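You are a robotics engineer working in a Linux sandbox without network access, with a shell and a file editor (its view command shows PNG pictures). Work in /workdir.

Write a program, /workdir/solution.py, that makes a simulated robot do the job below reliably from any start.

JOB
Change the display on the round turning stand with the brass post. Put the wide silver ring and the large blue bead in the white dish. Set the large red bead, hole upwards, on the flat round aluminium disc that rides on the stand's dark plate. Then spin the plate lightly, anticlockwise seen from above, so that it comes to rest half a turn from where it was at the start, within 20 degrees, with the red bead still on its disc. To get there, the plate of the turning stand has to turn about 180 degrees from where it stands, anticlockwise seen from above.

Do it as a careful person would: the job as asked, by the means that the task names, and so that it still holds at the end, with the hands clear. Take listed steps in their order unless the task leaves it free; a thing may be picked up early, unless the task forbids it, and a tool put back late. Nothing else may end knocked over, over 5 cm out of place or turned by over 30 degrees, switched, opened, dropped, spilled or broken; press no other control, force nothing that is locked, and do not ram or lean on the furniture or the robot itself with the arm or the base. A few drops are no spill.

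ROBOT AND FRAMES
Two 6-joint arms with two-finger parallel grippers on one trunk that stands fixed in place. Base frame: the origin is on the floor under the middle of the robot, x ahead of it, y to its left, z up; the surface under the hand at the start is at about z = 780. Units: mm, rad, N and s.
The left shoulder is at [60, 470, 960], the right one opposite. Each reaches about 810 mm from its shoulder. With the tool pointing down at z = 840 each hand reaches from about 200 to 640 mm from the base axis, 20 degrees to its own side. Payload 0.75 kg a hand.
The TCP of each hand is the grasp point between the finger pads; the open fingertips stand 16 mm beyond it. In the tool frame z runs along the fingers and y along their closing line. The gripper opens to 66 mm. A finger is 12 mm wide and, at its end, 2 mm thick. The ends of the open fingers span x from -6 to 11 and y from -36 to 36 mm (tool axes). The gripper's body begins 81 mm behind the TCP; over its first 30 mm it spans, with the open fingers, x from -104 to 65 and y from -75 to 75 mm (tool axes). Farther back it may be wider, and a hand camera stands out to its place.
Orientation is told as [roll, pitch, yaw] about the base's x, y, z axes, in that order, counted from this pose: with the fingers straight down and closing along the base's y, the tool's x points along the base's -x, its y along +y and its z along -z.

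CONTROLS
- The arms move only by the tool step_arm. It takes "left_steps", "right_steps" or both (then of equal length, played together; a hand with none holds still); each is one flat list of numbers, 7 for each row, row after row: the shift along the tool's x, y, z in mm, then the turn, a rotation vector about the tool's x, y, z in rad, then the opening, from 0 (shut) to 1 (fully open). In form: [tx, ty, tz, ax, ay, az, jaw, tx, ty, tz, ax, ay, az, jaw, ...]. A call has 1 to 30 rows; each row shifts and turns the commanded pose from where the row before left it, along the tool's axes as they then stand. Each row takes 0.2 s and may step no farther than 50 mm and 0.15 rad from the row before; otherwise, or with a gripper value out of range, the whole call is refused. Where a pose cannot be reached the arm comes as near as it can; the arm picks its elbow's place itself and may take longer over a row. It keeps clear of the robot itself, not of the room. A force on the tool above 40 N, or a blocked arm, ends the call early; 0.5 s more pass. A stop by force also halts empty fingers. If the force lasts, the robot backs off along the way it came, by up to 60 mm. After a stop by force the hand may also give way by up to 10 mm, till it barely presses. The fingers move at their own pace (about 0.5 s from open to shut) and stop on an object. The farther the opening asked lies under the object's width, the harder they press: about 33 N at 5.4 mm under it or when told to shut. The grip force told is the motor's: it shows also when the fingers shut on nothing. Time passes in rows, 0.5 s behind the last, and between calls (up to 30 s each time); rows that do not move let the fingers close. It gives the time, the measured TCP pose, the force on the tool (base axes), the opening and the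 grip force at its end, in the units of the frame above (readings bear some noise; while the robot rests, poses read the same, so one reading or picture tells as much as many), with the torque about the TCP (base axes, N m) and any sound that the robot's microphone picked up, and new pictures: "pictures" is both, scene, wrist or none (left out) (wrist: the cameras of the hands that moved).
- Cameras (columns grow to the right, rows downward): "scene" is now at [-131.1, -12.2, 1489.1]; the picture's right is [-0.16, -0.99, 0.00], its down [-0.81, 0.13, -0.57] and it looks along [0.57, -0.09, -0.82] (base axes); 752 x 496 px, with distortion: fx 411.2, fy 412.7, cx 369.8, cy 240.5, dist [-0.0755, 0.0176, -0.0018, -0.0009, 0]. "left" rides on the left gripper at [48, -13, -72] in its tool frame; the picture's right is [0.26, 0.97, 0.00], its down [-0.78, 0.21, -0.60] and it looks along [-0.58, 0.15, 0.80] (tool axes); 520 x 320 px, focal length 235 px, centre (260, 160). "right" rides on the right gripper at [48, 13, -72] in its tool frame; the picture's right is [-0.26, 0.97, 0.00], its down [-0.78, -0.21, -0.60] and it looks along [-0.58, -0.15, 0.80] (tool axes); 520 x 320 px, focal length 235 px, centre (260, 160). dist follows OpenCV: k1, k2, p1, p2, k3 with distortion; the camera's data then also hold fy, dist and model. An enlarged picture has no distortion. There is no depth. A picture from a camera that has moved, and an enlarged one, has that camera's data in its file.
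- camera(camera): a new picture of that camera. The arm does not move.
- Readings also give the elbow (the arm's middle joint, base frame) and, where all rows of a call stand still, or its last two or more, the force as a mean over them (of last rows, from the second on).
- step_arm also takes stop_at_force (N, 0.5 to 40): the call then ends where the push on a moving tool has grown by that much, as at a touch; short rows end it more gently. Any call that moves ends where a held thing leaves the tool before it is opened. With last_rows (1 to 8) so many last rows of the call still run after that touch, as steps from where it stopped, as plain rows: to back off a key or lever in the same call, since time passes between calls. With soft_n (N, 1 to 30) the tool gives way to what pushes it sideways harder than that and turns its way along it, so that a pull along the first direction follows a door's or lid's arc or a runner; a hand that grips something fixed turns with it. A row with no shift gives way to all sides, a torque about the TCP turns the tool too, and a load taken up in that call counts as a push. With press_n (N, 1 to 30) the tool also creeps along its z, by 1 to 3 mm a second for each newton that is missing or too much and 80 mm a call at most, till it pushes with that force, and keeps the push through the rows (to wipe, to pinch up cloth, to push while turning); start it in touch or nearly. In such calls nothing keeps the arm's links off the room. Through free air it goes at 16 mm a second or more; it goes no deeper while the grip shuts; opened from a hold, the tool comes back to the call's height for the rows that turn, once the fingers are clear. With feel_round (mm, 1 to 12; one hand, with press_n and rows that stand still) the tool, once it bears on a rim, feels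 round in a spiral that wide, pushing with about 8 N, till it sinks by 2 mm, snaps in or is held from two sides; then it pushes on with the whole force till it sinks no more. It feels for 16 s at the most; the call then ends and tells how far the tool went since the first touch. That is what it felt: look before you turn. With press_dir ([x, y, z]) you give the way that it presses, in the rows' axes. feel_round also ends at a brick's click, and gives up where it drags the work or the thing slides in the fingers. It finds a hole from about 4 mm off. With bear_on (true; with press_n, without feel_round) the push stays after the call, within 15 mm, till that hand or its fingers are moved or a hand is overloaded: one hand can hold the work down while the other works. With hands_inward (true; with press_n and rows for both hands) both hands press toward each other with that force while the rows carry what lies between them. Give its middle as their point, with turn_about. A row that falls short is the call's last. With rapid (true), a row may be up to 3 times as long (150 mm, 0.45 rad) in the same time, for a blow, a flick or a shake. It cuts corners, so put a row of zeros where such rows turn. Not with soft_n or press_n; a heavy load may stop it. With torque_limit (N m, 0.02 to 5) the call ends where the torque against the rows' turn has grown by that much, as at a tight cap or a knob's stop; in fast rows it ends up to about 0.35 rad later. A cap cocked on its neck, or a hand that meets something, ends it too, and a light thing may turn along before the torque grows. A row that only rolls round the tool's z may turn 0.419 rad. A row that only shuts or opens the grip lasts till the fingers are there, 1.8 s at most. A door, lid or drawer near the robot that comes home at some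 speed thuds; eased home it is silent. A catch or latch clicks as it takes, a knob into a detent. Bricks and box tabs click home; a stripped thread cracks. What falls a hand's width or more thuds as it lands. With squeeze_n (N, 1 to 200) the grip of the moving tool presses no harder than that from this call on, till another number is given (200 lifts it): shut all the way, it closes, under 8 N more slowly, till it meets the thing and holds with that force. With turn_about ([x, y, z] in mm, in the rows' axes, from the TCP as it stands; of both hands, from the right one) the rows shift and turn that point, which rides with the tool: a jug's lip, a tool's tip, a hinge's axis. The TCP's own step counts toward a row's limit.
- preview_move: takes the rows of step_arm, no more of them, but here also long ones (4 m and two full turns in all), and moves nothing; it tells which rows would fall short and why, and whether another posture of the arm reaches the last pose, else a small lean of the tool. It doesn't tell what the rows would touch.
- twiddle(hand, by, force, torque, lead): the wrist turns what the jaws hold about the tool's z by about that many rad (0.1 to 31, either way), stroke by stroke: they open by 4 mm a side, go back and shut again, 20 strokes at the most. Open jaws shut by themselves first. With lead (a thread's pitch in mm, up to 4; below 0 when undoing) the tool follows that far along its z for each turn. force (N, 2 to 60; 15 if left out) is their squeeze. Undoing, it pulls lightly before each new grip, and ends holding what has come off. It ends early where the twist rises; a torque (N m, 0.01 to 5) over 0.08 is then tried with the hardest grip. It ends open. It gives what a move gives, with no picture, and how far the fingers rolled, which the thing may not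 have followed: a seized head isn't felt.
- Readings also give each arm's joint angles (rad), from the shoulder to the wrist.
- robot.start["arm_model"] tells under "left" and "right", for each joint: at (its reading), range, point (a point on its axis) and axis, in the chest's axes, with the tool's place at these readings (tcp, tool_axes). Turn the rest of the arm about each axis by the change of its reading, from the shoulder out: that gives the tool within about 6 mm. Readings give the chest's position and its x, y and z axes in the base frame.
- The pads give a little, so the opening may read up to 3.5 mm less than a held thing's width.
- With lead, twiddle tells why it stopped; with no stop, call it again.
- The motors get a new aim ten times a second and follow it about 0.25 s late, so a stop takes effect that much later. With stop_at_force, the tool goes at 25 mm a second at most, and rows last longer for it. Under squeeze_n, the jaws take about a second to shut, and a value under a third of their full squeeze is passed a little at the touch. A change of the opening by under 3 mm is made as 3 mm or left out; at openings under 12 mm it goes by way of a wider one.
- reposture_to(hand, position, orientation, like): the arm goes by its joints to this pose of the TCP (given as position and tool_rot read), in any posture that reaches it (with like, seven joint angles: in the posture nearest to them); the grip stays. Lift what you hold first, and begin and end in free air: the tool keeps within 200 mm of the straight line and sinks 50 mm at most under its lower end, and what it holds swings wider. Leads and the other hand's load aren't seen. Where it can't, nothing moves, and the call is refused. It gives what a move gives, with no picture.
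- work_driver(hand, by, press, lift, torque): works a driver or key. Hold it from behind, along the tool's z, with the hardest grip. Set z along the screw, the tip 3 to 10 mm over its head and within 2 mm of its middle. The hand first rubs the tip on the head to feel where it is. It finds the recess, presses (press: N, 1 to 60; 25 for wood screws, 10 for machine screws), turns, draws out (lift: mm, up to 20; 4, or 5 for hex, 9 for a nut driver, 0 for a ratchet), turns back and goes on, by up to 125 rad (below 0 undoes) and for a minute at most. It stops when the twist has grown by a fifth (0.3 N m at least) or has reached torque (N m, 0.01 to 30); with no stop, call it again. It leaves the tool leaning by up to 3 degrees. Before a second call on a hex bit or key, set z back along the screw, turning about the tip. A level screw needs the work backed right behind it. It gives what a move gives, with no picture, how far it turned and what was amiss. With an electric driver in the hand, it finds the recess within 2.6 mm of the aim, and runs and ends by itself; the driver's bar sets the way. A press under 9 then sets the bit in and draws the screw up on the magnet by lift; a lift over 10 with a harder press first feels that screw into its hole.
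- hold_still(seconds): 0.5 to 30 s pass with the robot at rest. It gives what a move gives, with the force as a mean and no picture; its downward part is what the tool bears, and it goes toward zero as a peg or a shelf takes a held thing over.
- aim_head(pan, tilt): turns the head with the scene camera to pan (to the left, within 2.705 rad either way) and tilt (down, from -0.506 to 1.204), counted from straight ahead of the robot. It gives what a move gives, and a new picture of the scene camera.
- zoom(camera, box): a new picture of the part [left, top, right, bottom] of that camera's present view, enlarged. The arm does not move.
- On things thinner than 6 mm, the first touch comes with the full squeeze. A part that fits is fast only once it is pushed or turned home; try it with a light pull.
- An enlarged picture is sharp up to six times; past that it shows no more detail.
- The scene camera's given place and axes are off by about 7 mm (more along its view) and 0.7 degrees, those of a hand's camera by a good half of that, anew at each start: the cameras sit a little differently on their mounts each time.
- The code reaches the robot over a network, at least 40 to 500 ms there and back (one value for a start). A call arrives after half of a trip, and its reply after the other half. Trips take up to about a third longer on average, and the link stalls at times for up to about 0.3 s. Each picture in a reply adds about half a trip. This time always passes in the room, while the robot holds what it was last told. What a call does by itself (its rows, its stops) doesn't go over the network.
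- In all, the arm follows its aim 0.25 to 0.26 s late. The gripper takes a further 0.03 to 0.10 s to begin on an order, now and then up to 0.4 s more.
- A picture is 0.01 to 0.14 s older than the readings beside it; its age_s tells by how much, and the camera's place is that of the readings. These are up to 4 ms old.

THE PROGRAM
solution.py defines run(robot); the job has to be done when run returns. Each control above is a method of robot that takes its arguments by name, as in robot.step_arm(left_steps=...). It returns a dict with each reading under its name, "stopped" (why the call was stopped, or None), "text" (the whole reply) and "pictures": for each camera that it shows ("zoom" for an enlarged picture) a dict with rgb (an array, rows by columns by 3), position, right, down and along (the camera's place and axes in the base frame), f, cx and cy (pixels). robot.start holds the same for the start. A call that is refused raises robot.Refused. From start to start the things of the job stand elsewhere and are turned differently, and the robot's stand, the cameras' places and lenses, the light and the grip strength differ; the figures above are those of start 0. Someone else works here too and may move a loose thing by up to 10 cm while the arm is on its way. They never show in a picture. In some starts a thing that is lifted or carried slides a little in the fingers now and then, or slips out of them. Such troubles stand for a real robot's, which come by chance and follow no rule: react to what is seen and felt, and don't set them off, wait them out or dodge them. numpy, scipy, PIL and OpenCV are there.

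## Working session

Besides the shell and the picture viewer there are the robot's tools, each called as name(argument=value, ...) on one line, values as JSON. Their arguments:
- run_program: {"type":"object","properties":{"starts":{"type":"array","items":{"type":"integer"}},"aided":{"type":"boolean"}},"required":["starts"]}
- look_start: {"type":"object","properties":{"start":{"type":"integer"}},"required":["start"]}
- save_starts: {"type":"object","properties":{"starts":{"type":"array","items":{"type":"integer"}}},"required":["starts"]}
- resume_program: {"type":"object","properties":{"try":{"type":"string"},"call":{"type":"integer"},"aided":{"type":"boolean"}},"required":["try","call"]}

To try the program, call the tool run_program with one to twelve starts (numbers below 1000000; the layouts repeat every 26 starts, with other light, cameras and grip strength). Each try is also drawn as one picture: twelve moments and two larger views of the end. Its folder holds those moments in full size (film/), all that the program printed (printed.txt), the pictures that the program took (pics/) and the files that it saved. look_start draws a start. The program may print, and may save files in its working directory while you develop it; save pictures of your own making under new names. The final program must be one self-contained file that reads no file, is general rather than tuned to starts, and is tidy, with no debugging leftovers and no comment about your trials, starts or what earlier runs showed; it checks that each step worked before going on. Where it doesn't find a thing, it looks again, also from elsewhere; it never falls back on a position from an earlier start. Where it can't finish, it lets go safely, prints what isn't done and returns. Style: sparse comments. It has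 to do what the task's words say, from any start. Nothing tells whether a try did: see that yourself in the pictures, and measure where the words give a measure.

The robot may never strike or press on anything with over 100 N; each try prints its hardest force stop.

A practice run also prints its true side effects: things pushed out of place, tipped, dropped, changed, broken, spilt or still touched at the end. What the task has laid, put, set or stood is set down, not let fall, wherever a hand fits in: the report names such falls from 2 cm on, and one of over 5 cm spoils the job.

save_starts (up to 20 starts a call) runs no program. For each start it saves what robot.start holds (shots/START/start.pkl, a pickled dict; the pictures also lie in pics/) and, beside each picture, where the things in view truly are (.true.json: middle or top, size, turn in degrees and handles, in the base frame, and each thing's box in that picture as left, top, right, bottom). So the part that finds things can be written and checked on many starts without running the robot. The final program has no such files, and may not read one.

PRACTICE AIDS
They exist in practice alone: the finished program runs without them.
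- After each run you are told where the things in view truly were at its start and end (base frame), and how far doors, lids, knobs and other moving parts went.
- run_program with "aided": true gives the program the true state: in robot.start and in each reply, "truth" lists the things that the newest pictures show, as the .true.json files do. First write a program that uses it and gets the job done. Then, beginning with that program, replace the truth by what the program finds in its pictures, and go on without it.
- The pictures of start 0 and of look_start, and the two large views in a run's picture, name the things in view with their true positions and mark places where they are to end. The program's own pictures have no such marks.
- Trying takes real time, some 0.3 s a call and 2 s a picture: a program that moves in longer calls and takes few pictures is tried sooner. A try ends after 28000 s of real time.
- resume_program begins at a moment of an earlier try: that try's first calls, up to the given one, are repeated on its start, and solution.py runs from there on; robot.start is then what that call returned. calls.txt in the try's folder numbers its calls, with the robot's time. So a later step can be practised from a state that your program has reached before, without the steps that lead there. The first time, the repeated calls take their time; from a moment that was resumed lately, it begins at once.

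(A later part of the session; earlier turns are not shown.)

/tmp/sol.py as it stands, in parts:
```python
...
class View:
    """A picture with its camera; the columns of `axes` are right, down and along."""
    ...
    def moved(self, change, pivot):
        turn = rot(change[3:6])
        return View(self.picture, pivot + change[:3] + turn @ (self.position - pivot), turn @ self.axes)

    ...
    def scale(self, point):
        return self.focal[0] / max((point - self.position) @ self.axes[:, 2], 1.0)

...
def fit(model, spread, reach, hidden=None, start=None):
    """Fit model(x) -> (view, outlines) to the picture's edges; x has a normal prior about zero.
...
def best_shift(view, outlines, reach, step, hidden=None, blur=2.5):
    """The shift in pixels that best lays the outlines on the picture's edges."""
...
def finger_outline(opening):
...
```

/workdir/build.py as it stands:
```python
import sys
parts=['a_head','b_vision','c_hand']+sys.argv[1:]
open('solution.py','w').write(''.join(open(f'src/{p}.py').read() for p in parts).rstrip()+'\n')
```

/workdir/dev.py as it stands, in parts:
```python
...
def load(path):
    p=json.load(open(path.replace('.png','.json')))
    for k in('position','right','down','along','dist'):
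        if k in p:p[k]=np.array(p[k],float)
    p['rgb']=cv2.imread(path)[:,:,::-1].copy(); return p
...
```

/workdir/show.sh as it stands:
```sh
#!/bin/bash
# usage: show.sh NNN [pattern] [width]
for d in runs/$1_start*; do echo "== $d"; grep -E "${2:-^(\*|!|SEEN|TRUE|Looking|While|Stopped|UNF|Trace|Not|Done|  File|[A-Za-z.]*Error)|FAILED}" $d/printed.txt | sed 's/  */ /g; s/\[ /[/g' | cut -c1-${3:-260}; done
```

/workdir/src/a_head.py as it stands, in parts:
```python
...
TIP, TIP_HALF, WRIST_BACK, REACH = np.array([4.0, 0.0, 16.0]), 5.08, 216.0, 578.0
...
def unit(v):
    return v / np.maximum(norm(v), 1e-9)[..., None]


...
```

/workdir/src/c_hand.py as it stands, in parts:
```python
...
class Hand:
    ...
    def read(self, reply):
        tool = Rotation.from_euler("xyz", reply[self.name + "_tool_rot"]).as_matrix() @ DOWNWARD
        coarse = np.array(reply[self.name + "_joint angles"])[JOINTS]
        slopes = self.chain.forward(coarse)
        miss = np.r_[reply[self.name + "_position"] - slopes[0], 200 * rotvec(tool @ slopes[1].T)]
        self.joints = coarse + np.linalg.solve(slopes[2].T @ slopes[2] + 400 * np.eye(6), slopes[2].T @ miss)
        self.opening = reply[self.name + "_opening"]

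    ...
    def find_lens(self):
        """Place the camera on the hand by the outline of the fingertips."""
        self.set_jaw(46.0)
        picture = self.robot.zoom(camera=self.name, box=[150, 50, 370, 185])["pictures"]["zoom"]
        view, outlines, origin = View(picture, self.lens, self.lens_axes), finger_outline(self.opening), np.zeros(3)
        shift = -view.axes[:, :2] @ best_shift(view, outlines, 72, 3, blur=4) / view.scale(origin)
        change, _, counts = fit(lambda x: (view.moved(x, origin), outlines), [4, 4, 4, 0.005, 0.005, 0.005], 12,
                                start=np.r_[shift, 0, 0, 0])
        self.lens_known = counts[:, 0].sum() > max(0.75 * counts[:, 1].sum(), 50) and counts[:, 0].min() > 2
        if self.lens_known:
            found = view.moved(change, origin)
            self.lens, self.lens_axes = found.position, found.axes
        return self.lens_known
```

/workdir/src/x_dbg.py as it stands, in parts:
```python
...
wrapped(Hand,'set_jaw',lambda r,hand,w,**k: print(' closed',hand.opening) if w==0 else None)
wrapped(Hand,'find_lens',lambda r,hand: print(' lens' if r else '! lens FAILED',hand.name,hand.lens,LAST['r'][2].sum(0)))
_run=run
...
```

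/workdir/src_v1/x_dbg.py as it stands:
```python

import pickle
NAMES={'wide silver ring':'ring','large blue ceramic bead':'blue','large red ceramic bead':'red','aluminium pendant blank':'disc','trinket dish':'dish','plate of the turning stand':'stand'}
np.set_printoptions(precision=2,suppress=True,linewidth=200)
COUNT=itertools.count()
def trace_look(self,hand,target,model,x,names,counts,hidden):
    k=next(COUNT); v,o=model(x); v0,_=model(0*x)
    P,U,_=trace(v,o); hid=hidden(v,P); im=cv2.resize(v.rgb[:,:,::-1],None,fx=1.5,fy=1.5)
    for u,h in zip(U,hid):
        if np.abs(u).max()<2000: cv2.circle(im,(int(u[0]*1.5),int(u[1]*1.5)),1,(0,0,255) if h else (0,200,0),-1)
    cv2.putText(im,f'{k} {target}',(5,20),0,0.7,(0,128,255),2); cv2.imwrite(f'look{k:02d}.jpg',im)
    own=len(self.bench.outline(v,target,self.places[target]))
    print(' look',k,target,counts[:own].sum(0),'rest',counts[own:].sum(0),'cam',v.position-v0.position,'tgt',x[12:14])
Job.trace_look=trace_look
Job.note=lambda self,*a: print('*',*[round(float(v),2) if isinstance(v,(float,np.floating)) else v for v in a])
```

```bash
cd /workdir && cat src/f_job.py
```

```text
# ---------------------------------------------------------------- the job

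class Job:
    def __init__(self, robot):
        self.robot, self.bench = robot, Bench()
        self.places = self.bench.places
        self.hands = [Hand(robot, name) for name in ("left", "right")]
        self.head_poses = collections.deque(HEAD_POSES)
        self.riders, self.turned, self.spun = {}, 0.0, 0.0

    def travel(self, hand, goal, low):
        way = route(hand, hand.pose(), goal, self.bench.obstacles(hand.held), low, max(hand.opening, hand.jaw),
                    hand.held)
        if way is None:
            raise Setback("no free way is within reach")
        hand.move(*way, step=22.0 if hand.held else 32.0)

    def park(self, hand):
        pose, goal = hand.pose(), np.array([280, 340 * hand.sign, 960, 0.3, 0, np.pi])
        if pose[2] < OVER_Z - 10 and "stand" in self.places:
            self.travel(hand, goal, CARRY_Z + 15)
        elif norm(pose[:3] - goal[:3]) > 40:
            hand.move(goal, step=35.0)

    def hider(self, hand):
        return lambda view, points: hand.hides(view, points) | self.bench.covered(view, points)

    def look(self, hand, target, leeway=8.0):
        """Fit the hand's errors and the target's place to a new picture; returns its view if it shows the target."""
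        picture, root, bench, hidden = hand.snap(), np.linalg.cholesky(hand.doubt), self.bench, self.hider(hand)
        view = hand.view(picture)

        def shown(name):
            points, pixels = trace(view, bench.outline(view, name, self.places[name]))[:2]
            return np.sum(view.holds(pixels) & ((points - view.position) @ view.axes[:, 2] > 30)) > 12

        def vagueness(name):
            far = apart(self.places[name], self.places["stand"])
            return 0.3 if name == "stand" else 1.0 + 0.012 * far + 1.5 * (name == target)

        names = [target] + [name for name in self.places if name != target and shown(name)]
        spread = np.r_[np.ones(12), np.repeat([vagueness(name) for name in names], 2)]

        def model(x):
            seen_by = hand.view(picture, hand.errors + root @ x[:12])
            places = [self.places[name] + at(shift, 0) for name, shift in zip(names, x[12:].reshape(-1, 2))]
            return seen_by, [o for name, place in zip(names, places) for o in bench.outline(seen_by, name, place)]

        def pixel(x):
            return model(x)[0].project(self.places[target] + at(x[12:], 0))

        own, x = len(bench.outline(view, target, self.places[target])), np.zeros(len(spread))
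        slopes = np.stack([(pixel(0.01 * s) - pixel(x)) / 0.01 for s in np.diag(spread)], 1)
        reach = min(leeway * view.scale(self.places[target]), 100)
        shift = best_shift(view, model(x)[1][:own], reach, max(reach / 16, 1.0), hidden)
        x = spread * (slopes.T @ np.linalg.solve(slopes @ slopes.T + np.eye(2), shift))
        x, covariance, counts = fit(model, spread, 8, hidden, x)
        agree, visible = counts[:own].sum(axis=0)
        if agree < max(0.5 * visible, 12):
            return None
        hand.errors, hand.doubt = hand.errors + root @ x[:12], root @ covariance[:12, :12] @ root.T
        if target != "stand":
            self.places[target] = self.places[target] + at(x[12:], 0)
        return hand.view(picture)

    def confirm(self, hand, target, leeway=8.0):
        if self.look(hand, target, leeway) is None:
            raise Setback(WORDS[target] + " is not where it was")

    def scan(self, hand, seeking=False):
        """Look at the stand from several sides, to learn the arm's errors and to find what the head can't see."""
        stand = self.places["stand"]
        home = hand.home_side(stand)
        for turn, height in ((-0.45, OVER_Z), (0.5, OVER_Z - 20), (-0.9, OVER_Z), (0.0, OVER_Z + 45)):
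            if hand.sightings >= 2 and not (seeking and self.bench.missing()):
                return
            if not hand.lens_known:
                hand.find_lens()
            side = home + turn * hand.sign
            pose = np.r_[at(stand + 85 * heading(side), height), 0.15, 0, side]
            while hand.stretch(pose) > REACH - 15:
                pose = pose + np.r_[5 * heading(home), 0.015, 0, 0]
            hand.jaw = 66.0
            hand.move(pose, step=32.0)
            view = self.look(hand, "stand", 15.0 if hand.sightings else 55.0)
            if view is not None:
                hand.sightings += 1
                if seeking:
                    self.bench.find_missing(Eye(self.robot, hand.name, view, self.hider(hand)))
        if hand.sightings < 2:
            raise Setback("the hand's camera does not find the stand")

    def survey(self):
        """Find everything anew, with the head's camera and, where that isn't enough, with those of the hands."""
        pan, tilt = self.head_poses[0]
        view = View(self.robot.aim_head(pan=pan, tilt=tilt)["pictures"]["scene"])
        self.places.clear()
        self.bench.find_missing(Eye(self.robot, "scene", view, self.bench.covered))
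        for hand in sorted(self.hands, key=lambda hand: hand.sightings < 2):
            if self.bench.missing() and "stand" in self.places:
                self.scan(hand, seeking=True)
                self.park(hand)
        for name in ("stand", "dish", "disc", "red"):
            if name not in self.places:
                self.head_poses.rotate()
                raise Setback(WORDS[name] + " is not in sight")
        self.follow_plate()

    def follow_plate(self):
        """Add up how far the plate has turned, by the things that ride on it and have not been shifted."""
        stand = self.places["stand"]
        riders = {name: (place - stand)[:2] for name, place in self.places.items()
                  if name in HALF and place[2] > PLATE_Z}
        if "disc" not in riders:
            raise Unfinished("the disc is not on the plate")
        changes = [wrap(bearing(riders[name]) - bearing(self.riders[name]) - self.spun) for name in PATTERNS
                   if name in riders and name in self.riders and abs(norm(riders[name]) - norm(self.riders[name])) < 4]
        self.turned += self.spun + next((change for change in changes if self.spun or abs(change) < 0.5), 0.0)
        self.riders, self.spun = riders, 0.0

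    def pick(self, hand, name, pose):
        """Take the thing and lift it; returns where it lay."""
        def aim():
            return grip_pose(name, self.places[name], pose[3], pose[5])

        self.scan(hand)
        hand.jaw = OPEN[name]
        self.travel(hand, backed(aim(), APPROACH), CARRY_Z + 15)
        self.confirm(hand, name, 12.0)
        hand.move(backed(aim(), 26), step=10.0)
        self.confirm(hand, name)
        hand.settle(lifted(aim(), 7))
        if self.places[name][2] < TABLE_Z + 10:
            height = hand.lower(lifted(aim(), -GAP[name]))
            if height > HALF[name] + 3:
                raise Setback("a finger came down on something")
            hand.correct_height(-height)
            hand.move(lifted(aim(), 6))
        self.confirm(hand, name)
        hand.settle(lifted(aim(), 0 if GAP[name] else 4))
        if not GAP[name]:
            hand.lower(aim())
        hand.set_jaw(0.0, squeeze_n=20)
        if not hand.holds(name):
            raise Setback("the fingers missed " + WORDS[name])
        hand.held = name
        hand.move(lifted(hand.pose(), 22), step=8.0)
        self.check_hold(hand)
        return self.places.pop(name)

    def check_hold(self, hand):
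        if not hand.holds(hand.held):
            raise Setback(WORDS[hand.held] + " slipped out")

    def place(self, hand, base, spot, pose):
        """Set the held thing down at `spot`, which moves along with the thing `base`."""
        name, offset = hand.held, spot - self.places[base]

        def aim():
            return grip_pose(name, self.places[base] + offset, pose[3], pose[5])

        self.travel(hand, raised(lifted(aim(), 16), CARRY_Z), CARRY_Z)
        self.check_hold(hand)
        (self.look if base == "stand" else self.confirm)(hand, base, 10.0)
        hand.settle(lifted(aim(), 8))
        self.look(hand, base, 4.0)
        hand.settle(lifted(aim(), 6), 2.0)
        self.check_hold(hand)
        hand.lower(aim())
        hand.move(hand.pose())
        self.places[name] = self.places[base] + offset
        self.let_go(hand)

    def let_go(self, hand):
        hand.held = None
        if hand.jaw == 0:
            hand.set_jaw(hand.opening + 13.5)
        if hand.pose()[2] < OVER_Z - 10:
            hand.move(backed(hand.pose(), 35), step=10.0)

    def transfer(self, names):
        _, hand, name, take, base, spot, leave = plan(self.bench, self.hands, names)
        origin = self.pick(hand, name, take)
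        try:
            self.place(hand, base, spot, leave)
        except Setback:
            if hand.held:
                hand.wait(6)
                if hand.holds(name):
                    self.place(hand, "stand", origin, take)
            raise
        self.park(hand)

    def spin(self, angle):
        """Twirl the knob and let go while it turns, so that the plate runs out by itself."""
        stand = self.places["stand"]
        hand = min(self.hands, key=lambda hand: apart(hand.shoulder, stand) - 10 * (hand.sightings > 1))
        self.scan(hand)
        way, sweep, home = np.sign(angle), abs(angle) + EARLY_RELEASE, hand.home_side(stand)
        lean = np.clip((apart(hand.shoulder + hand.errors[6:9], stand) - 560) / WRIST_BACK, 0, 0.09)

        def over(height, extra=0.0, side=home - way * sweep / 2):
            pose = np.r_[at(stand, height), (lean + extra) * heading(side - home)[:2], side]
            return pose + np.r_[TIP[0] * attitude(pose)[:, 0], 0, 0, 0]

        hand.jaw = 46.0
        hand.move(over(OVER_Z, 0.15), step=32.0)
        self.confirm(hand, "stand")
        hand.settle(over(KNOB_TOP + 8, 0.03), 2.0)
        self.look(hand, "stand", 4.0)
        hand.settle(over(KNOB_TOP - 14))
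        hand.set_jaw(0.0, squeeze_n=10)
        if abs(hand.opening - 2 * KNOB_R) > 3:
            raise Setback("the fingers missed the knob")
        rolls = [sweep % TWIRL] + [TWIRL] * int(sweep // TWIRL)
        self.spun = angle
        hand.roll([(way * roll, 0.0) for roll in rolls] + [(way * min(0.2, sweep / 4), 46.0), (0.0, 46.0)])
        hand.move(over(OVER_Z, 0.15, hand.pose()[5]), step=10.0)
        self.park(hand)

    def withdraw(self):
        """Open the hands and get them clear, whatever has happened."""
        for hand in self.hands:
            for _ in range(3):
                try:
                    self.let_go(hand)
                    self.park(hand)
                    break
                except Setback as setback:
                    print("While drawing back:", setback)
            hand.forget()

    def advance(self):
        """Look, then take the next step; False when none is left."""
        self.survey()
        for names in (("ring", "blue"), ("red",)):
            waiting = [name for name in names if name in self.places and not self.bench.in_place(name)]
            if waiting:
                self.transfer(waiting)
                return True
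        if abs(TURN - self.turned) > TURN_TOLERANCE:
            self.spin(TURN - self.turned)
            return True
        return False

    def work(self):
        self.withdraw()
        for _ in range(20):
            try:
                if not self.advance():
                    return
            except Setback as setback:
                print("Looking again, because", setback)
                self.withdraw()
        raise Unfinished("too many steps went wrong")

    def undone(self):
        goals = {"ring": "in the dish", "blue": "in the dish", "red": "upright on the disc"}
        left = ["%s is not seen %s" % (WORDS[name], goals[name]) for name in goals if not self.bench.in_place(name)]
        if abs(TURN - self.turned) > TURN_TOLERANCE:
            left.append("the plate was last seen turned by %.0f degrees" % np.degrees(self.turned))
        return left


def run(robot):
    job = Job(robot)
    try:
        job.work()
    except (Unfinished, robot.Refused) as reason:
        print("Stopped, because", reason)
        job.withdraw()
    left = job.undone()
    print("Not done: " + "; ".join(left) if left else "Done; the plate turned %.0f degrees." % np.degrees(job.turned))
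```

```bash
cd /workdir && sed -i '$ d' src/x_dbg.py && tail -3 src/x_dbg.py && python build.py d_bench e_plan f_job x_dbg && ./show.sh 019 '^(\* miss|!|Looking|While|Stopped|Not|Done)|FAILED' 160
```

```text
_run=run
def run(robot):
    _run(Spy(robot))
== runs/019_start112
* missing after scene ['red']
Done; the plate turned 181 degrees.
== runs/019_start113
! lens FAILED left [44. -13. -87.7] [61 85]
! lens FAILED left [44. -13. -87.7] [58 96]
 look 13 r stand FAILED [10 15] rest [74 115] tip [0. 0.1 0.2] tgt [0.1 -0.1] call 73
Done; the plate turned 175 degrees.
== runs/019_start114
! lens FAILED right [44. 13. -87.7] [70 87]
! lens FAILED right [44. 13. -87.7] [45 82]
Done; the plate turned 175 degrees.
== runs/019_start115
* missing after scene ['red']
Done; the plate turned 185 degrees.
== runs/019_start116
Done; the plate turned 180 degrees.
== runs/019_start117
Done; the plate turned 190 degrees.
== runs/019_start118
* missing after scene ['blue']
* missing after scene ['blue']
 look 14 r stand FAILED [5 26] rest [64 92] tip [-0. -0.1 -0. ] tgt [-0. -0.] call 68
* missing after scene ['red']
Done; the plate turned 183 degrees.
== runs/019_start119
* missing after scene ['ring']
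* missing after scene ['ring']
Done; the plate turned 185 degrees.
```

```bash
cd /workdir && ls runs/019_start113/pics | head -40; grep -n "lens" runs/019_start11*/printed.txt | sed 's/  */ /g'; cat lib.sh; head -30 runs/019_start113/calls.txt | cut -c1-150
```

```text
000_left.json
000_left.png
000_right.json
000_right.png
000_scene.json
000_scene.png
004_scene.json
004_scene.png
005_zoom.json
005_zoom.png
006_zoom.json
006_zoom.png
007_zoom.json
007_zoom.png
010_zoom.json
010_zoom.png
012_left.json
012_left.png
015_zoom.json
015_zoom.png
018_left.json
018_left.png
021_left.json
021_left.png
023_left.json
023_left.png
029_left.json
029_left.png
044_left.json
044_left.png
049_left.json
049_left.png
061_scene.json
061_scene.png
062_zoom.json
062_zoom.png
063_zoom.json
063_zoom.png
064_zoom.json
064_zoom.png
runs/019_start112/printed.txt:3: lens left [ 41.8 -12.9 -90.5] [96 97]
runs/019_start112/printed.txt:16: lens right [ 45.1 13. -91.5] [97 97]
runs/019_start113/printed.txt:3:! lens FAILED left [ 44. -13. -87.7] [61 85]
runs/019_start113/printed.txt:5:! lens FAILED left [ 44. -13. -87.7] [58 96]
runs/019_start113/printed.txt:17: lens right [ 47.4 14. -89.6] [89 93]
runs/019_start114/printed.txt:3: lens left [ 43.7 -14.6 -91.9] [96 96]
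runs/019_start114/printed.txt:16:! lens FAILED right [ 44. 13. -87.7] [70 87]
runs/019_start114/printed.txt:18:! lens FAILED right [ 44. 13. -87.7] [45 82]
runs/019_start115/printed.txt:3: lens left [ 39.7 -14.3 -83.9] [88 88]
runs/019_start115/printed.txt:25: lens right [ 42.2 11.7 -86.6] [89 90]
runs/019_start116/printed.txt:3: lens left [ 44.6 -14.5 -88. ] [91 91]
runs/019_start116/printed.txt:16: lens right [ 43.2 14.2 -89.8] [93 93]
runs/019_start117/printed.txt:3: lens left [ 47.6 -12.9 -94.2] [97 98]
runs/019_start117/printed.txt:25: lens right [ 39.2 15.1 -90.1] [95 95]
runs/019_start118/printed.txt:2: lens left [ 42.6 -14.6 -83.2] [83 85]
runs/019_start118/printed.txt:19: lens right [ 44.6 8.9 -89.1] [89 91]
runs/019_start119/printed.txt:2: lens left [ 44.1 -13.3 -83. ] [83 84]
runs/019_start119/printed.txt:7: lens right [ 42.7 13.9 -90.9] [94 95]
#!/bin/bash
cat src/a_head.py src/b_vision.py src/c_hand.py src/d_bench.py src/e_plan.py src/f_job.py > /tmp/sol.py
1 2.7 s step_arm
2 5.2 s step_arm
3 6.6 s aim_head
4 7.0 s zoom
5 7.5 s zoom
6 8.2 s zoom
7 12.7 s step_arm
8 13.0 s zoom
9 17.3 s step_arm
10 18.3 s step_arm
11 19.9 s step_arm
12 20.2 s zoom
13 23.6 s step_arm
14 24.6 s step_arm
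15 29.5 s step_arm
16 30.5 s step_arm
17 32.7 s step_arm
18 33.7 s step_arm
19 35.7 s step_arm
20 37.2 s step_arm
21 38.9 s step_arm
22 40.5 s step_arm
23 41.5 s step_arm
24 43.3 s step_arm
25 44.9 s step_arm
26 46.5 s step_arm
27 48.0 s step_arm
28 49.8 s step_arm
29 51.4 s step_arm
30 52.9 s step_arm
```

```bash
cd /workdir && ls runs/019_start114/pics/*zoom.png | tr '\n' ' '; python - <<'E'
import json,glob,cv2,numpy as np
ims=[]
for s in (113,114,112):
    for j in sorted(glob.glob(f'runs/019_start{s}/pics/*zoom.json')):
        d=json.load(open(j))
        if d.get('camera',d.get('of','')) in('left','right') or abs(d['position'][2]-1489)>100:
            im=cv2.imread(j[:-5]+'.png'); print(j,im.shape,d.get('f'))
            if s!=112: ims.append(im)
ims=[cv2.resize(i,(520,320)) for i in ims]
while len(ims)%3: ims.append(np.zeros_like(ims[0]))
cv2.imwrite('/tmp/lens.png',np.vstack([np.hstack(ims[i:i+3]) for i in range(0,len(ims),3)]))
E
```

```text
runs/019_start114/pics/005_zoom.png runs/019_start114/pics/006_zoom.png runs/019_start114/pics/009_zoom.png runs/019_start114/pics/052_zoom.png runs/019_start114/pics/053_zoom.png runs/019_start114/pics/055_zoom.png runs/019_start114/pics/060_zoom.png runs/019_start114/pics/100_zoom.png runs/019_start114/pics/101_zoom.png runs/019_start114/pics/142_zoom.png runs/019_start114/pics/143_zoom.png runs/019_start114/pics/156_zoom.png runs/019_start114/pics/157_zoom.png runs/019_start113/pics/010_zoom.json (320, 520, 3) 555.2
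runs/019_start113/pics/015_zoom.json (320, 520, 3) 555.2
runs/019_start113/pics/066_zoom.json (320, 520, 3) 555.2
runs/019_start114/pics/009_zoom.json (320, 520, 3) 555.2
runs/019_start114/pics/055_zoom.json (320, 520, 3) 555.2
runs/019_start114/pics/060_zoom.json (320, 520, 3) 555.2
runs/019_start112/pics/010_zoom.json (320, 520, 3) 555.2
runs/019_start112/pics/051_zoom.json (320, 520, 3) 555.2
runs/019_start112/pics/147_zoom.json (320, 520, 3) 575.3
```

View /tmp/lens.png

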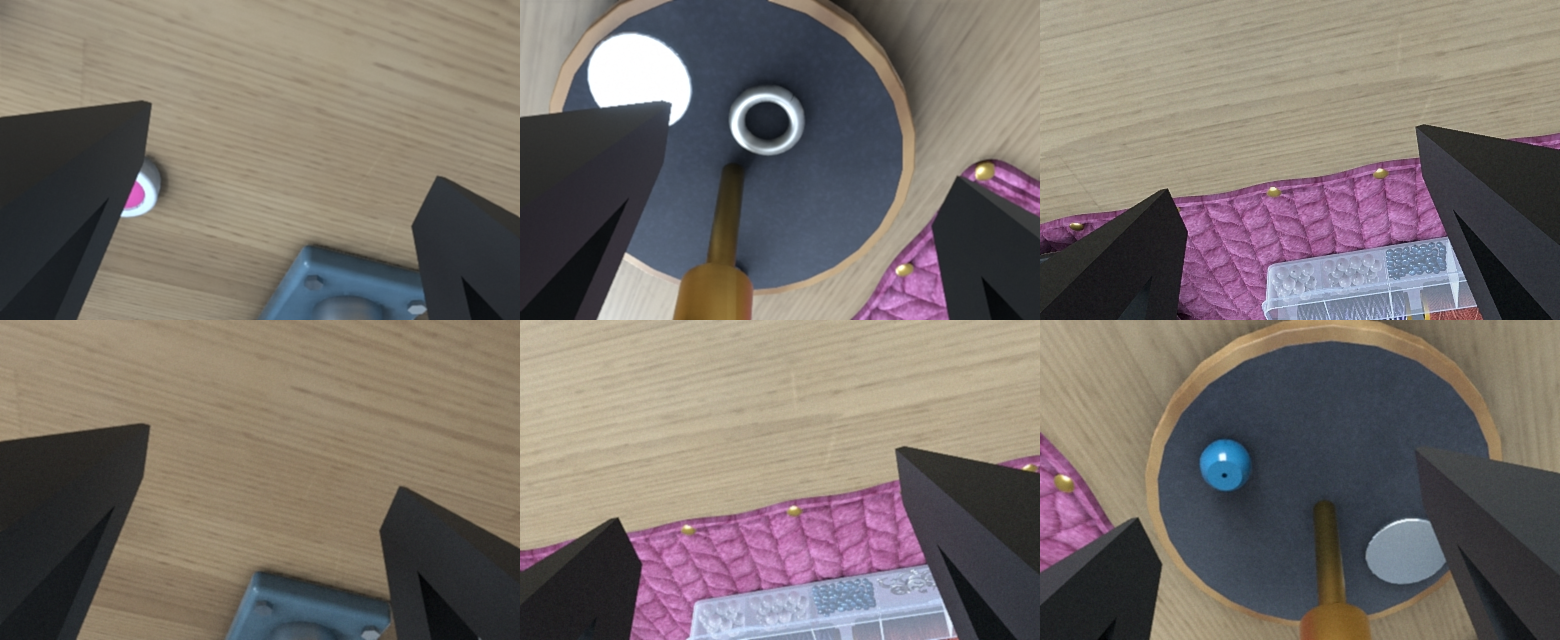

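```bash
cd /workdir && ./lib.sh && cat runs/019_start113/pics/010_zoom.json | head -c 900; echo; cat > t8.py <<'E'
import sys,json,glob,cv2,numpy as np,time
sys.path.insert(0,'/tmp'); from sol import *
np.set_printoptions(precision=1,suppress=True)
def load(j):
    d=json.load(open(j)); d['rgb']=cv2.imread(j[:-5]+'.png')[...,::-1].copy(); return d
def lens(picture,sign,opening,depths):
    along, right = unit(np.array([-0.5773, 0.1535 * sign, 0.802])), np.array([0.257 * sign, 0.9664, 0])
    l = np.array([48.0, -13.0 * sign, -71.7]) - TIP
    axes = np.column_stack([right, np.cross(along, right), along])
    view, outlines, origin = View(picture, l, axes), finger_outline(opening), np.zeros(3)
    out=[]
    for depth in depths:
        x0=np.r_[depth*unit(l),0,0,0]
        v=view.moved(x0,origin)
        x0[:3]-=v.axes[:, :2] @ best_shift(v, outlines, 72, 3, blur=4) / v.scale(origin)
        change,_,counts=fit(lambda x: (view.moved(x, origin), outlines), [4, 4, 4, 0.005, 0.005, 0.005], 12,start=x0)
        out.append((view.moved(change,origin),counts))
    return out
for j in sorted(glob.glob('runs/01[6-9]_start*/pics/*zoom.json')):
    d=load(j)
    if abs(d['f']-555.2)<0.2 and d['position'][2]<1300:
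        sign=1 if d['position'][1]>0 else -1
        res=lens(d,sign,46.0,(0,-7,7))
        print(j[5:],sign,*[f"{v.position} {c.sum(0)} m{c[:,0].min()}" for v,c in res])
E
python t8.py 2>&1 | cut -c1-200 | tail -45
```

```text
{"position": [212.0, 328.4, 1034.7], "right": [-0.2481, 0.9642, -0.0942], "down": [0.5524, 0.2207, 0.8039], "along": [0.7959, 0.1473, -0.5873], "f": 555.2, "cx": 260.0, "cy": 260.5, "age_s": 0.038}
016_start0/pics/161_zoom.json -1 [ 47.    8.8 -87.8] [86 87] m9 [ 47.    8.8 -87.8] [86 87] m9 [ 47.    8.8 -87.8] [86 87] m9
017_start1/pics/008_zoom.json 1 [ 45.8 -12.2 -86.6] [89 89] m9 [ 45.8 -12.2 -86.6] [89 89] m9 [ 45.8 -12.2 -86.6] [89 89] m9
017_start1/pics/052_zoom.json -1 [ 46.5  12.6 -86.7] [88 88] m9 [ 46.5  12.6 -86.7] [88 88] m9 [ 46.5  12.6 -86.7] [88 88] m9
017_start11/pics/009_zoom.json 1 [ 35.5 -12.9 -79.9] [80 83] m11 [ 35.5 -12.9 -79.9] [80 83] m11 [ 35.5 -12.9 -79.9] [80 83] m11
017_start11/pics/091_zoom.json -1 [ 44.8  10.9 -94.9] [98 99] m12 [ 41.1  11.3 -86.1] [49 85] m0 [ 44.8  10.9 -94.9] [98 99] m12
017_start12/pics/009_zoom.json 1 [ 44.1 -14.5 -90.3] [93 93] m11 [ 44.1 -14.5 -90.3] [93 93] m11 [ 44.1 -14.5 -90.3] [93 93] m11
017_start12/pics/058_zoom.json -1 [ 43.2  16.2 -87. ] [88 88] m10 [ 43.2  16.2 -87. ] [88 88] m10 [ 43.2  16.2 -87. ] [88 88] m10
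017_start14/pics/009_zoom.json 1 [ 43.5 -16.3 -87.1] [86 88] m10 [ 43.5 -16.3 -87.1] [86 88] m10 [ 43.5 -16.3 -87.1] [86 88] m10
017_start14/pics/052_zoom.json -1 [ 48.   11.2 -90.8] [86 92] m10 [ 48.   11.2 -90.8] [86 92] m10 [ 48.   11.2 -90.8] [86 92] m10
017_start3/pics/009_zoom.json 1 [ 39.3 -12.2 -88.4] [92 93] m11 [ 37.3  -9.  -81.2] [59 84] m0 [ 39.3 -12.2 -88.4] [92 93] m11
017_start3/pics/052_zoom.json -1 [ 48.7  14.3 -95.1] [95 96] m11 [ 48.7  14.3 -95.1] [95 96] m11 [ 48.7  14.3 -95.1] [95 96] m11
017_start7/pics/009_zoom.json -1 [ 48.2  15.4 -97.3] [98 98] m12 [ 47.3  15.5 -94.3] [70 95] m0 [ 48.2  15.4 -97.3] [98 98] m12
018_start14/pics/008_zoom.json 1 [ 43.5 -16.3 -87.1] [87 88] m10 [ 43.5 -16.3 -87.1] [87 88] m10 [ 43.5 -16.3 -87.1] [87 88] m10
018_start14/pics/054_zoom.json -1 [ 48.   11.2 -90.8] [86 92] m10 [ 48.   11.2 -90.8] [86 92] m10 [ 48.   11.2 -90.8] [86 92] m10
018_start2/pics/009_zoom.json 1 [ 48.5 -15.4 -92.5] [92 93] m9 [ 42.8 -16.1 -79.9] [47 78] m0 [ 48.6 -15.3 -92.5] [92 93] m9
018_start2/pics/058_zoom.json -1 [ 47.7  14.6 -89.4] [91 91] m9 [ 47.7  14.6 -89.4] [91 91] m9 [ 47.8  14.6 -89.4] [91 91] m9
019_start112/pics/010_zoom.json 1 [ 41.8 -12.9 -90.5] [96 97] m11 [ 39.9  -9.7 -83.6] [65 87] m0 [ 41.8 -12.9 -90.5] [96 97] m11
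019_start112/pics/051_zoom.json -1 [ 45.1  13.  -91.5] [97 97] m12 [ 45.1  13.  -91.5] [97 97] m12 [ 45.1  13.  -91.5] [97 97] m12
019_start113/pics/010_zoom.json 1 [ 39.4 -15.4 -82.7] [61 85] m0 [ 38.4 -15.6 -79.4] [80 81] m8 [ 38.4 -15.6 -79.4] [80 81] m8
019_start113/pics/015_zoom.json 1 [ 39.5 -15.2 -83.1] [67 86] m2 [ 38.3 -15.6 -79.4] [80 81] m9 [ 42.5 -14.9 -90.3] [57 96] m0
019_start113/pics/066_zoom.json -1 [ 47.5  14.1 -90. ] [88 93] m9 [ 44.6  14.2 -83.7] [51 84] m0 [ 47.5  14.1 -90. ] [88 93] m9
019_start114/pics/009_zoom.json 1 [ 43.7 -14.6 -91.9] [96 96] m12 [ 38.3 -15.3 -77.6] [52 77] m0 [ 43.7 -14.6 -91.9] [96 96] m12
019_start114/pics/055_zoom.json -1 [ 45.5  14.4 -85.6] [70 87] m2 [ 43.1  15.1 -79.6] [79 79] m7 [ 44.1  14.9 -82.2] [62 83] m0
019_start114/pics/060_zoom.json -1 [ 43.3  15.4 -81.1] [45 82] m0 [ 43.   15.1 -79.8] [65 79] m7 [ 44.1  16.1 -82.4] [36 83] m0
019_start115/pics/009_zoom.json 1 [ 39.7 -14.3 -83.9] [88 88] m11 [ 39.7 -14.3 -83.9] [88 88] m11 [ 40.6 -14.1 -86.3] [64 89] m0
019_start115/pics/087_zoom.json -1 [ 42.2  11.7 -86.6] [89 90] m10 [ 42.2  11.6 -86.6] [89 90] m10 [ 43.   11.4 -88.9] [71 95] m0
019_start116/pics/010_zoom.json 1 [ 44.6 -14.5 -88. ] [91 91] m10 [ 44.6 -14.5 -88. ] [91 91] m10 [ 44.6 -14.5 -88. ] [91 91] m10
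019_start116/pics/052_zoom.json -1 [ 43.2  14.2 -89.8] [93 93] m11 [ 43.2  14.2 -89.8] [93 93] m11 [ 43.2  14.2 -89.8] [93 93] m11
019_start117/pics/010_zoom.json 1 [ 47.6 -12.9 -94.2] [97 98] m11 [ 46.9 -12.8 -92.4] [61 94] m0 [ 47.6 -12.9 -94.2] [97 98] m11
019_start117/pics/094_zoom.json -1 [ 39.2  15.1 -90.1] [95 95] m13 [ 37.6  11.7 -83.9] [67 89] m0 [ 39.2  15.1 -90.1] [95 95] m13
019_start118/pics/008_zoom.json 1 [ 42.6 -14.6 -83.2] [83 85] m9 [ 42.6 -14.7 -83.2] [83 85] m9 [ 42.6 -14.6 -83.2] [83 85] m9
019_start118/pics/057_zoom.json -1 [ 44.6   8.9 -89.1] [89 91] m11 [ 44.6   8.9 -89.1] [89 91] m11 [ 44.6   8.9 -89.1] [89 91] m11
019_start119/pics/009_zoom.json 1 [ 44.1 -13.3 -83. ] [83 84] m7 [ 44.1 -13.3 -83. ] [83 84] m7 [ 44.1 -13.3 -83. ] [83 84] m7
019_start119/pics/021_zoom.json -1 [ 42.7  13.9 -90.9] [94 95] m11 [ 40.9  10.7 -84.2] [67 87] m0 [ 42.7  13.9 -90.9] [94 95] m11
```

```bash
cd /workdir && python - <<'E'
p='src/c_hand.py'; s=open(p).read()
old=s[s.index("        shift = -view.axes[:, :2] @ best_shift(view, outlines, 72"):s.index("        self.lens_known = counts")]
new='''        fits = []
        for farther in (-12, -6, 0, 6, 12):
            start = np.r_[farther * unit(self.lens), 0, 0, 0]
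            trial = view.moved(start, origin)
            start[:3] -= view.axes[:, :2] @ best_shift(trial, outlines, 72, 3, blur=4) / trial.scale(origin)
            fits.append(fit(lambda x: (view.moved(x, origin), outlines), [4] * 3 + [0.005] * 3, 12, start=start))
        change, _, counts = max(fits, key=lambda result: result[2][:, 0].sum())
'''
s=s.replace(old,new).rstrip()+'\n'
open(p,'w').write(s)
p='src/x_dbg.py'; s=open(p).read()
s=s.replace(",hand.name,hand.lens,LAST['r'][2].sum(0)))",",hand.name,hand.lens))")
open(p,'w').write(s)
E
python build.py d_bench e_plan f_job x_dbg && python -c "import solution" && tail -22 src/c_hand.py
```

```text
        hidden = hand_distance(passing, self.opening, self.lens)[1].min(axis=1) < 1.2
        if self.held:
            hidden |= norm(np.cross(unit(rays), [0, 0, -3] - self.lens)) < RADIUS[self.held] + 3
        return hidden

    def find_lens(self):
        """Place the camera on the hand by the outline of the fingertips."""
        self.set_jaw(46.0)
        picture = self.robot.zoom(camera=self.name, box=[150, 50, 370, 185])["pictures"]["zoom"]
        view, outlines, origin = View(picture, self.lens, self.lens_axes), finger_outline(self.opening), np.zeros(3)
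        fits = []
        for farther in (-12, -6, 0, 6, 12):
            start = np.r_[farther * unit(self.lens), 0, 0, 0]
            trial = view.moved(start, origin)
            start[:3] -= view.axes[:, :2] @ best_shift(trial, outlines, 72, 3, blur=4) / trial.scale(origin)
            fits.append(fit(lambda x: (view.moved(x, origin), outlines), [4] * 3 + [0.005] * 3, 12, start=start))
        change, _, counts = max(fits, key=lambda result: result[2][:, 0].sum())
        self.lens_known = counts[:, 0].sum() > max(0.75 * counts[:, 1].sum(), 50) and counts[:, 0].min() > 2
        if self.lens_known:
            found = view.moved(change, origin)
            self.lens, self.lens_axes = found.position, found.axes
        return self.lens_known
```

run_program(starts=[120,121,122,123,124,125,126,127,128,129])

```text
start 120: the program ran to its end; ended at 223 s after 121 calls; force stops 0; side effects: none; picture: runs/020_start120/film.png
truly, at the start (base frame, mm): wide silver ring middle [353.0, -60.0, 815.0], turned -117.0 degrees; trinket dish middle [262.0, 103.0, 792.0], turned -136.0 degrees; large blue ceramic bead middle [391.0, -155.0, 819.0], turned 79.0 degrees; large red ceramic bead middle [333.0, -270.0, 787.0], turned 156.0 degrees; aluminium pendant blank middle [311.0, -114.0, 813.0], turned -113.0 degrees; plate of the turning stand middle [360.0, -100.0, 813.0], turned to 0.0 degrees (shut 0.0, open 360.0); turning display stand middle [360.0, -100.0, 790.0], turned -90.0 degrees; start key of the UV lamp middle [565.0, 25.0, 869.0], slid to -0.0 (shut 0.0, open 2.0); silver flower link middle [559.0, -302.0, 789.0], turned -114.0 degrees; silver flower link middle [558.0, -315.0, 787.0], turned -48.0 degrees; silver flower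 link middle [572.0, -294.0, 788.0], turned -42.0 degrees; tray of the UV lamp middle [565.0, 65.0, 802.0], slid to 0.0 (shut 0.0, open 92.0); UV resin lamp middle [595.0, 65.0, 824.0], turned -90.0 degrees; spool of rust brown waxed thread middle [610.0, -355.0, 805.0], turned -90.0 degrees; mould of pink resin gel middle [505.0, 200.0, 788.0], turned -90.0 degrees; spool of purple and white waxed thread middle [611.0, -456.0, 805.0], turned -90.0 degrees
truly, at the end (base frame, mm): wide silver ring middle [261.0, 112.0, 791.0], turned 18.0 degrees; trinket dish middle [262.0, 103.0, 792.0], turned -136.0 degrees; large blue ceramic bead middle [263.0, 86.0, 795.0], turned 75.0 degrees; large red ceramic bead middle [408.0, -91.0, 822.0], turned -27.0 degrees; aluminium pendant blank middle [410.0, -91.0, 813.0], turned 62.0 degrees; plate of the turning stand middle [360.0, -100.0, 813.0], turned to 174.0 degrees (shut 0.0, open 360.0); lever of the embossing press middle [577.0, 352.0, 1015.0], turned to -0.0 degrees (shut 0.0, open 76.0); ram of the press middle [575.0, 390.0, 927.0], slid to -0.0 (shut 0.0, open 40.0); turning display stand middle [360.0, -100.0, 790.0], turned -90.0 degrees; mould of pink resin gel middle [505.0, 200.0, 788.0], turned -90.0 degrees; silver flower link middle [558.0, -315.0, 787.0], turned -48.0 degrees; silver flower link middle [559.0, -302.0, 789.0], turned -114.0 degrees; spool of rust brown waxed thread middle [610.0, -355.0, 805.0], turned -90.0 degrees; spool of purple and white waxed thread middle [611.0, -456.0, 805.0], turned -90.0 degrees; bead box middle [630.0, -400.0, 805.0], turned -90.0 degrees; spool of black waxed thread middle [651.0, -378.0, 804.0], turned -90.0 degrees
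truly, parts that move: plate of the turning stand turns from 0 (shut) to 360 (open) degrees: 0 at the start, -0.2 to 174 on the way, 174 at the end; start key of the UV lamp slides from 0 (shut) to 2 (open) mm: -0 at the start, -0 to -0 on the way, -0 at the end; tray of the UV lamp slides from 0 (shut) to 92 (open) mm: 0 at the start, 0 to 0 on the way, 0 at the end; lever of the embossing press turns from 0 (shut) to 76 (open) degrees: -0 at the start, -0 to -0 on the way, -0 at the end; ram of the press slides from 0 (shut) to 40 (open) mm: -0 at the start, -0 to -0 on the way, -0 at the end
ook 6 r dish OK [34 38] rest [0 0] tip [-0.3 -0.3 -0.5] tgt [-0.3 -0.1] call 34
 lower 0.5 [ 0.5 -0.1]
SEEN stand [ 345.  -102.8  812. ] dish [249.8  98.2 804. ] disc [ 296.4 -116.3  813.5] red [ 317.3 -270.9  787. ] blue [250.9  81.6 795. ] ring [338.  -63.5 815. ] hole 2 turned -0.2 None missing [] call 44 t 0
* plan ring left 5.8 [338.9 -65.2 813.5] p 0.3 117 dish [250.4 113.6 789.5] p 0.3 252
 lens left [ 48.  -11.7 -89. ]
 look 7 l stand OK [137 140] rest [144 144] tip [-16.9  -4.2   6.3] tgt [ 0. -0.] call 48
 look 8 l stand OK [132 134] rest [105 105] tip [-1.  -1.5 -0.1] tgt [0. 0.] call 50
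 look 9 l ring OK [48 48] rest [134 143] tip [ 0.   0.3 -1.4] tgt [0.2 0.6] call 52
 look 10 l ring OK [48 48] rest [116 123] tip [-0.2 -0.2 -0.1] tgt [0.2 0.2] call 54
 look 11 l ring OK [48 48] rest [89 97] tip [ 0.1 -0.3 -0. ] tgt [-0.1 -0.2] call 56
 lower 1.3 [ 0.1 -2.6]
 closed 28.2
 look 12 l dish OK [35 35] rest [29 29] tip [-1.  -0.9  0.5] tgt [1.9 1.5] call 65
 look 13 l dish OK [38 38] rest [47 48] tip [-0.3 -0.4 -0.2] tgt [0.2 0. ] call 69
 lower 0.8 [ 0.3 -0.8]
SEEN stand [ 345.1 -102.9  812. ] dish [250.1  98.  804. ] disc [ 296.9 -118.   813.5] red [ 317.3 -270.9  787. ] blue [251.   81.4 795. ] ring [248.2 106.9 791. ] hole 2 turned 1.7 None missing [] call 80 t 0
* plan red right 8.3 [ 317.9 -270.4  782.8] p 0.15 217 disc [ 297.5 -117.5  817.8] p 0.15 221
 look 14 r red OK [48 48] rest [0 0] tip [-0.9 -0.1 -1.6] tgt [ 1.6 -3.1] call 82
 look 15 r red OK [48 48] rest [ 0 10] tip [ 0.1  0.1 -1.6] tgt [-0.9 -0.2] call 84
 lower -2.3 [1.8 1.2]
 look 16 r red OK [46 48] rest [ 0 12] tip [-0.2 -0.1 -0.4] tgt [0.3 0.3] call 90
 closed 17.2
 look 17 r disc OK [27 27] rest [68 75] tip [0.5 0.5 1.3] tgt [-1.1 -0.4] call 98
 look 18 r disc OK [23 23] rest [55 68] tip [-0.1 -0.3  0.2] tgt [-0.2  0.1] call 100
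 lower 2.7 [1.2 1.8]
SEEN stand [ 345.1 -102.9  812. ] dish [250.1  98.  804. ] disc [ 296.7 -117.1  813.5] red [ 299.  -117.2  822. ] blue [251.   81.3 795. ] ring [248.3 106.9 791. ] hole 3 turned 0.6 None missing [] call 109 t 0
 look 19 r stand OK [79 81] rest [96 96] tip [ 0.6 -1.   0.7] tgt [0.1 0.1] call 111
 look 20 r stand OK [65 73] rest [92 92] tip [-0.1  0.4  0. ] tgt [ 0.2 -0.2] call 113
 closed 23.5
SEEN stand [ 345.1 -102.9  812. ] dish [250.1  98.  804. ] disc [393.9 -94.5 813.5] red [392.8 -94.  822. ] blue [251.   81.4 795. ] ring [248.2 106.9 791. ] hole 5 turned 174.0 None missing [] call 121 t 0
Done; the plate turned 174 degrees.

start 121: the program ran to its end; ended at 279 s after 158 calls; force stops 0; side effects: none; picture: runs/020_start121/film.png
truly, at the start (base frame, mm): wide silver ring middle [375.0, 9.0, 815.0], turned 177.0 degrees; trinket dish middle [384.0, 105.0, 792.0], turned 169.0 degrees; large blue ceramic bead middle [388.0, -103.0, 819.0], turned -68.0 degrees; large red ceramic bead middle [277.0, -196.0, 787.0], turned -158.0 degrees; aluminium pendant blank middle [308.0, -46.0, 813.0], turned -105.0 degrees; plate of the turning stand middle [360.0, -50.0, 813.0], turned to 0.0 degrees (shut 0.0, open 360.0); silver flower link middle [558.0, -265.0, 787.0], turned -48.0 degrees; silver flower link middle [559.0, -251.0, 789.0], turned -114.0 degrees; turning display stand middle [360.0, -50.0, 790.0], turned -90.0 degrees; silver flower link middle [569.0, -255.0, 788.0], turned -70.0 degrees; silver flower link middle [572.0, -244.0, 788.0], turned -42.0 degrees; spool of rust brown waxed thread middle [610.0, -305.0, 805.0], turned -90.0 degrees; spool of purple and white waxed thread middle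 [611.0, -406.0, 805.0], turned -90.0 degrees; bead box middle [630.0, -350.0, 805.0], turned -90.0 degrees; spool of black waxed thread middle [651.0, -328.0, 804.0], turned -90.0 degrees; start key of the UV lamp middle [565.0, 75.0, 869.0], slid to -0.0 (shut 0.0, open 2.0)
truly, at the end (base frame, mm): wide silver ring middle [373.0, 114.0, 791.0], turned -162.0 degrees; trinket dish middle [384.0, 105.0, 792.0], turned 169.0 degrees; large blue ceramic bead middle [399.0, 90.0, 795.0], turned -42.0 degrees; large red ceramic bead middle [411.0, -54.0, 822.0], turned -1.0 degrees; aluminium pendant blank middle [412.0, -52.0, 813.0], turned 77.0 degrees; plate of the turning stand middle [360.0, -50.0, 813.0], turned to 181.9 degrees (shut 0.0, open 360.0); mould of pink resin gel middle [505.0, 250.0, 788.0], turned -90.0 degrees; lever of the embossing press middle [577.0, 402.0, 1015.0], turned to -0.0 degrees (shut 0.0, open 76.0); ram of the press middle [575.0, 440.0, 927.0], slid to -0.0 (shut 0.0, open 40.0); silver flower link middle [559.0, -251.0, 789.0], turned -114.0 degrees; turning display stand middle [360.0, -50.0, 790.0], turned -90.0 degrees; silver flower link middle [572.0, -244.0, 788.0], turned -42.0 degrees; brass bangle middle [330.0, -650.0, 784.0], turned -90.0 degrees; spool of rust brown waxed thread middle [610.0, -305.0, 805.0], turned -90.0 degrees; spool of purple and white waxed thread middle [611.0, -406.0, 805.0], turned -90.0 degrees; bead box middle [630.0, -350.0, 805.0], turned -90.0 degrees
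truly, parts that move: plate of the turning stand turns from 0 (shut) to 360 (open) degrees: 0 at the start, -0.8 to 181.9 on the way, 181.9 at the end; start key of the UV lamp slides from 0 (shut) to 2 (open) mm: -0 at the start, -0 to -0 on the way, -0 at the end; lever of the embossing press turns from 0 (shut) to 76 (open) degrees: -0 at the start, -0 to -0 on the way, -0 at the end; ram of the press slides from 0 (shut) to 40 (open) mm: -0 at the start, -0 to -0 on the way, -0 at the end; tray of the UV lamp slides from 0 (shut) to 92 (open) mm: 0 at the start, 0 to 0 on the way, 0 at the end
7.2
 look 12 r stand OK [39 39] rest [55 59] tip [ 0.9  2.  -1. ] tgt [ 0.1 -0.2] call 65
 look 13 r stand OK [19 22] rest [36 38] tip [ 0.3 -0.2 -0.4] tgt [-0.   0.1] call 70
 lower -1.2 [1.2 0.7]
SEEN stand [367.4 -52.3 812. ] dish [394.  100.2 804. ] disc [315.4 -48.8 813.5] red [ 282.7 -194.6  787. ] blue [297.2  38.4 787. ] ring [382.5 109.8 791. ] hole 2 turned 1.4 None missing [] call 81 t 0
* plan blue left 8.3 [297.4  37.6 782.8] p 0.15 103 dish [407.6  86.6 790.8] p 0.15 132
 look 14 l blue OK [48 48] rest [195 216] tip [-0.3  0.9 -0.9] tgt [-2.2  1.2] call 83
 look 15 l blue OK [48 48] rest [155 172] tip [-0.   0.1 -0.1] tgt [0.4 0.9] call 85
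 lower 0.2 [ 0.4 -0.5]
 look 16 l blue OK [48 48] rest [115 115] tip [1.7 0.4 0.3] tgt [ 0.  -0.2] call 90
 closed 17.2
 look 17 l dish OK [29 32] rest [34 54] tip [ 0.7 -0.1  1. ] tgt [-1.4  3. ] call 98
 look 18 l dish OK [31 32] rest [45 56] tip [-0.9 -0.  -0.4] tgt [ 1.3 -0.3] call 100
 lower 0.4 [ 1.2 -1.5]
SEEN stand [367.4 -52.3 812. ] dish [394.  100.2 804. ] disc [315.4 -48.8 813.5] red [ 282.7 -194.6  787. ] blue [409.4  85.2 795. ] ring [382.5 109.9 791. ] hole 2 turned 1.4 None missing [] call 110 t 0
* plan red right 8.0 [ 283.2 -194.   782.8] p 0.15 231 disc [316.2 -48.6 817.8] p 0.15 193
 look 19 r red OK [48 48] rest [ 77 103] tip [ 1.3 -1.6 -1.2] tgt [ 0.8 -3.5] call 112
 look 20 r red OK [48 48] rest [ 83 142] tip [ 0.2 -0.  -0.7] tgt [0.  0.2] call 114
 lower -0.1 [ 0.3 -1.1]
 look 21 r red OK [47 48] rest [ 87 278] tip [0.3 0.1 0.1] tgt [-0.1 -0.1] call 119
 closed 17.2
 look 22 r disc OK [27 27] rest [107 141] tip [-0.9  0.5  0.4] tgt [-1.1 -0.1] call 124
 look 23 r disc OK [26 26] rest [107 146] tip [0.2 0.2 0.4] tgt [-0.2  0.1] call 126
 lower -0.0 [0.7 2.4]
SEEN stand [367.4 -52.3 812. ] dish [394.  100.2 804. ] disc [315.4 -48.4 813.5] red [317.1 -47.4 822. ] blue [409.4  85.2 795. ] ring [382.5 109.9 791. ] hole 6 turned 0.9 None missing [] call 138 t 0
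 look 24 r stand OK [93 98] rest [87 87] tip [ 0.3 -0.3  2.3] tgt [0. 0.] call 140
 look 25 r stand OK [71 82] rest [84 84] tip [ 0.2  0.4 -0.1] tgt [-0.  -0.2] call 143
 closed 23.7
* missing after scene ['red']
 look 26 l stand OK [129 129] rest [75 75] tip [0.5 0.3 1.1] tgt [-0.1 -0.1] call 156
SEEN stand [367.  -52.2 812. ] dish [394.  100.2 804. ] disc [418.2 -55.6 813.5] blue [409.4  85.3 795. ] ring [382.5 109.9 791. ] red [419. -57. 822.] hole 8 turned 181.5 None missing [] call 158 t 278
Done; the plate turned 181 degrees.

start 122: the program ran to its end; ended at 244 s after 138 calls; force stops 0; side effects: none; picture: runs/020_start122/film.png
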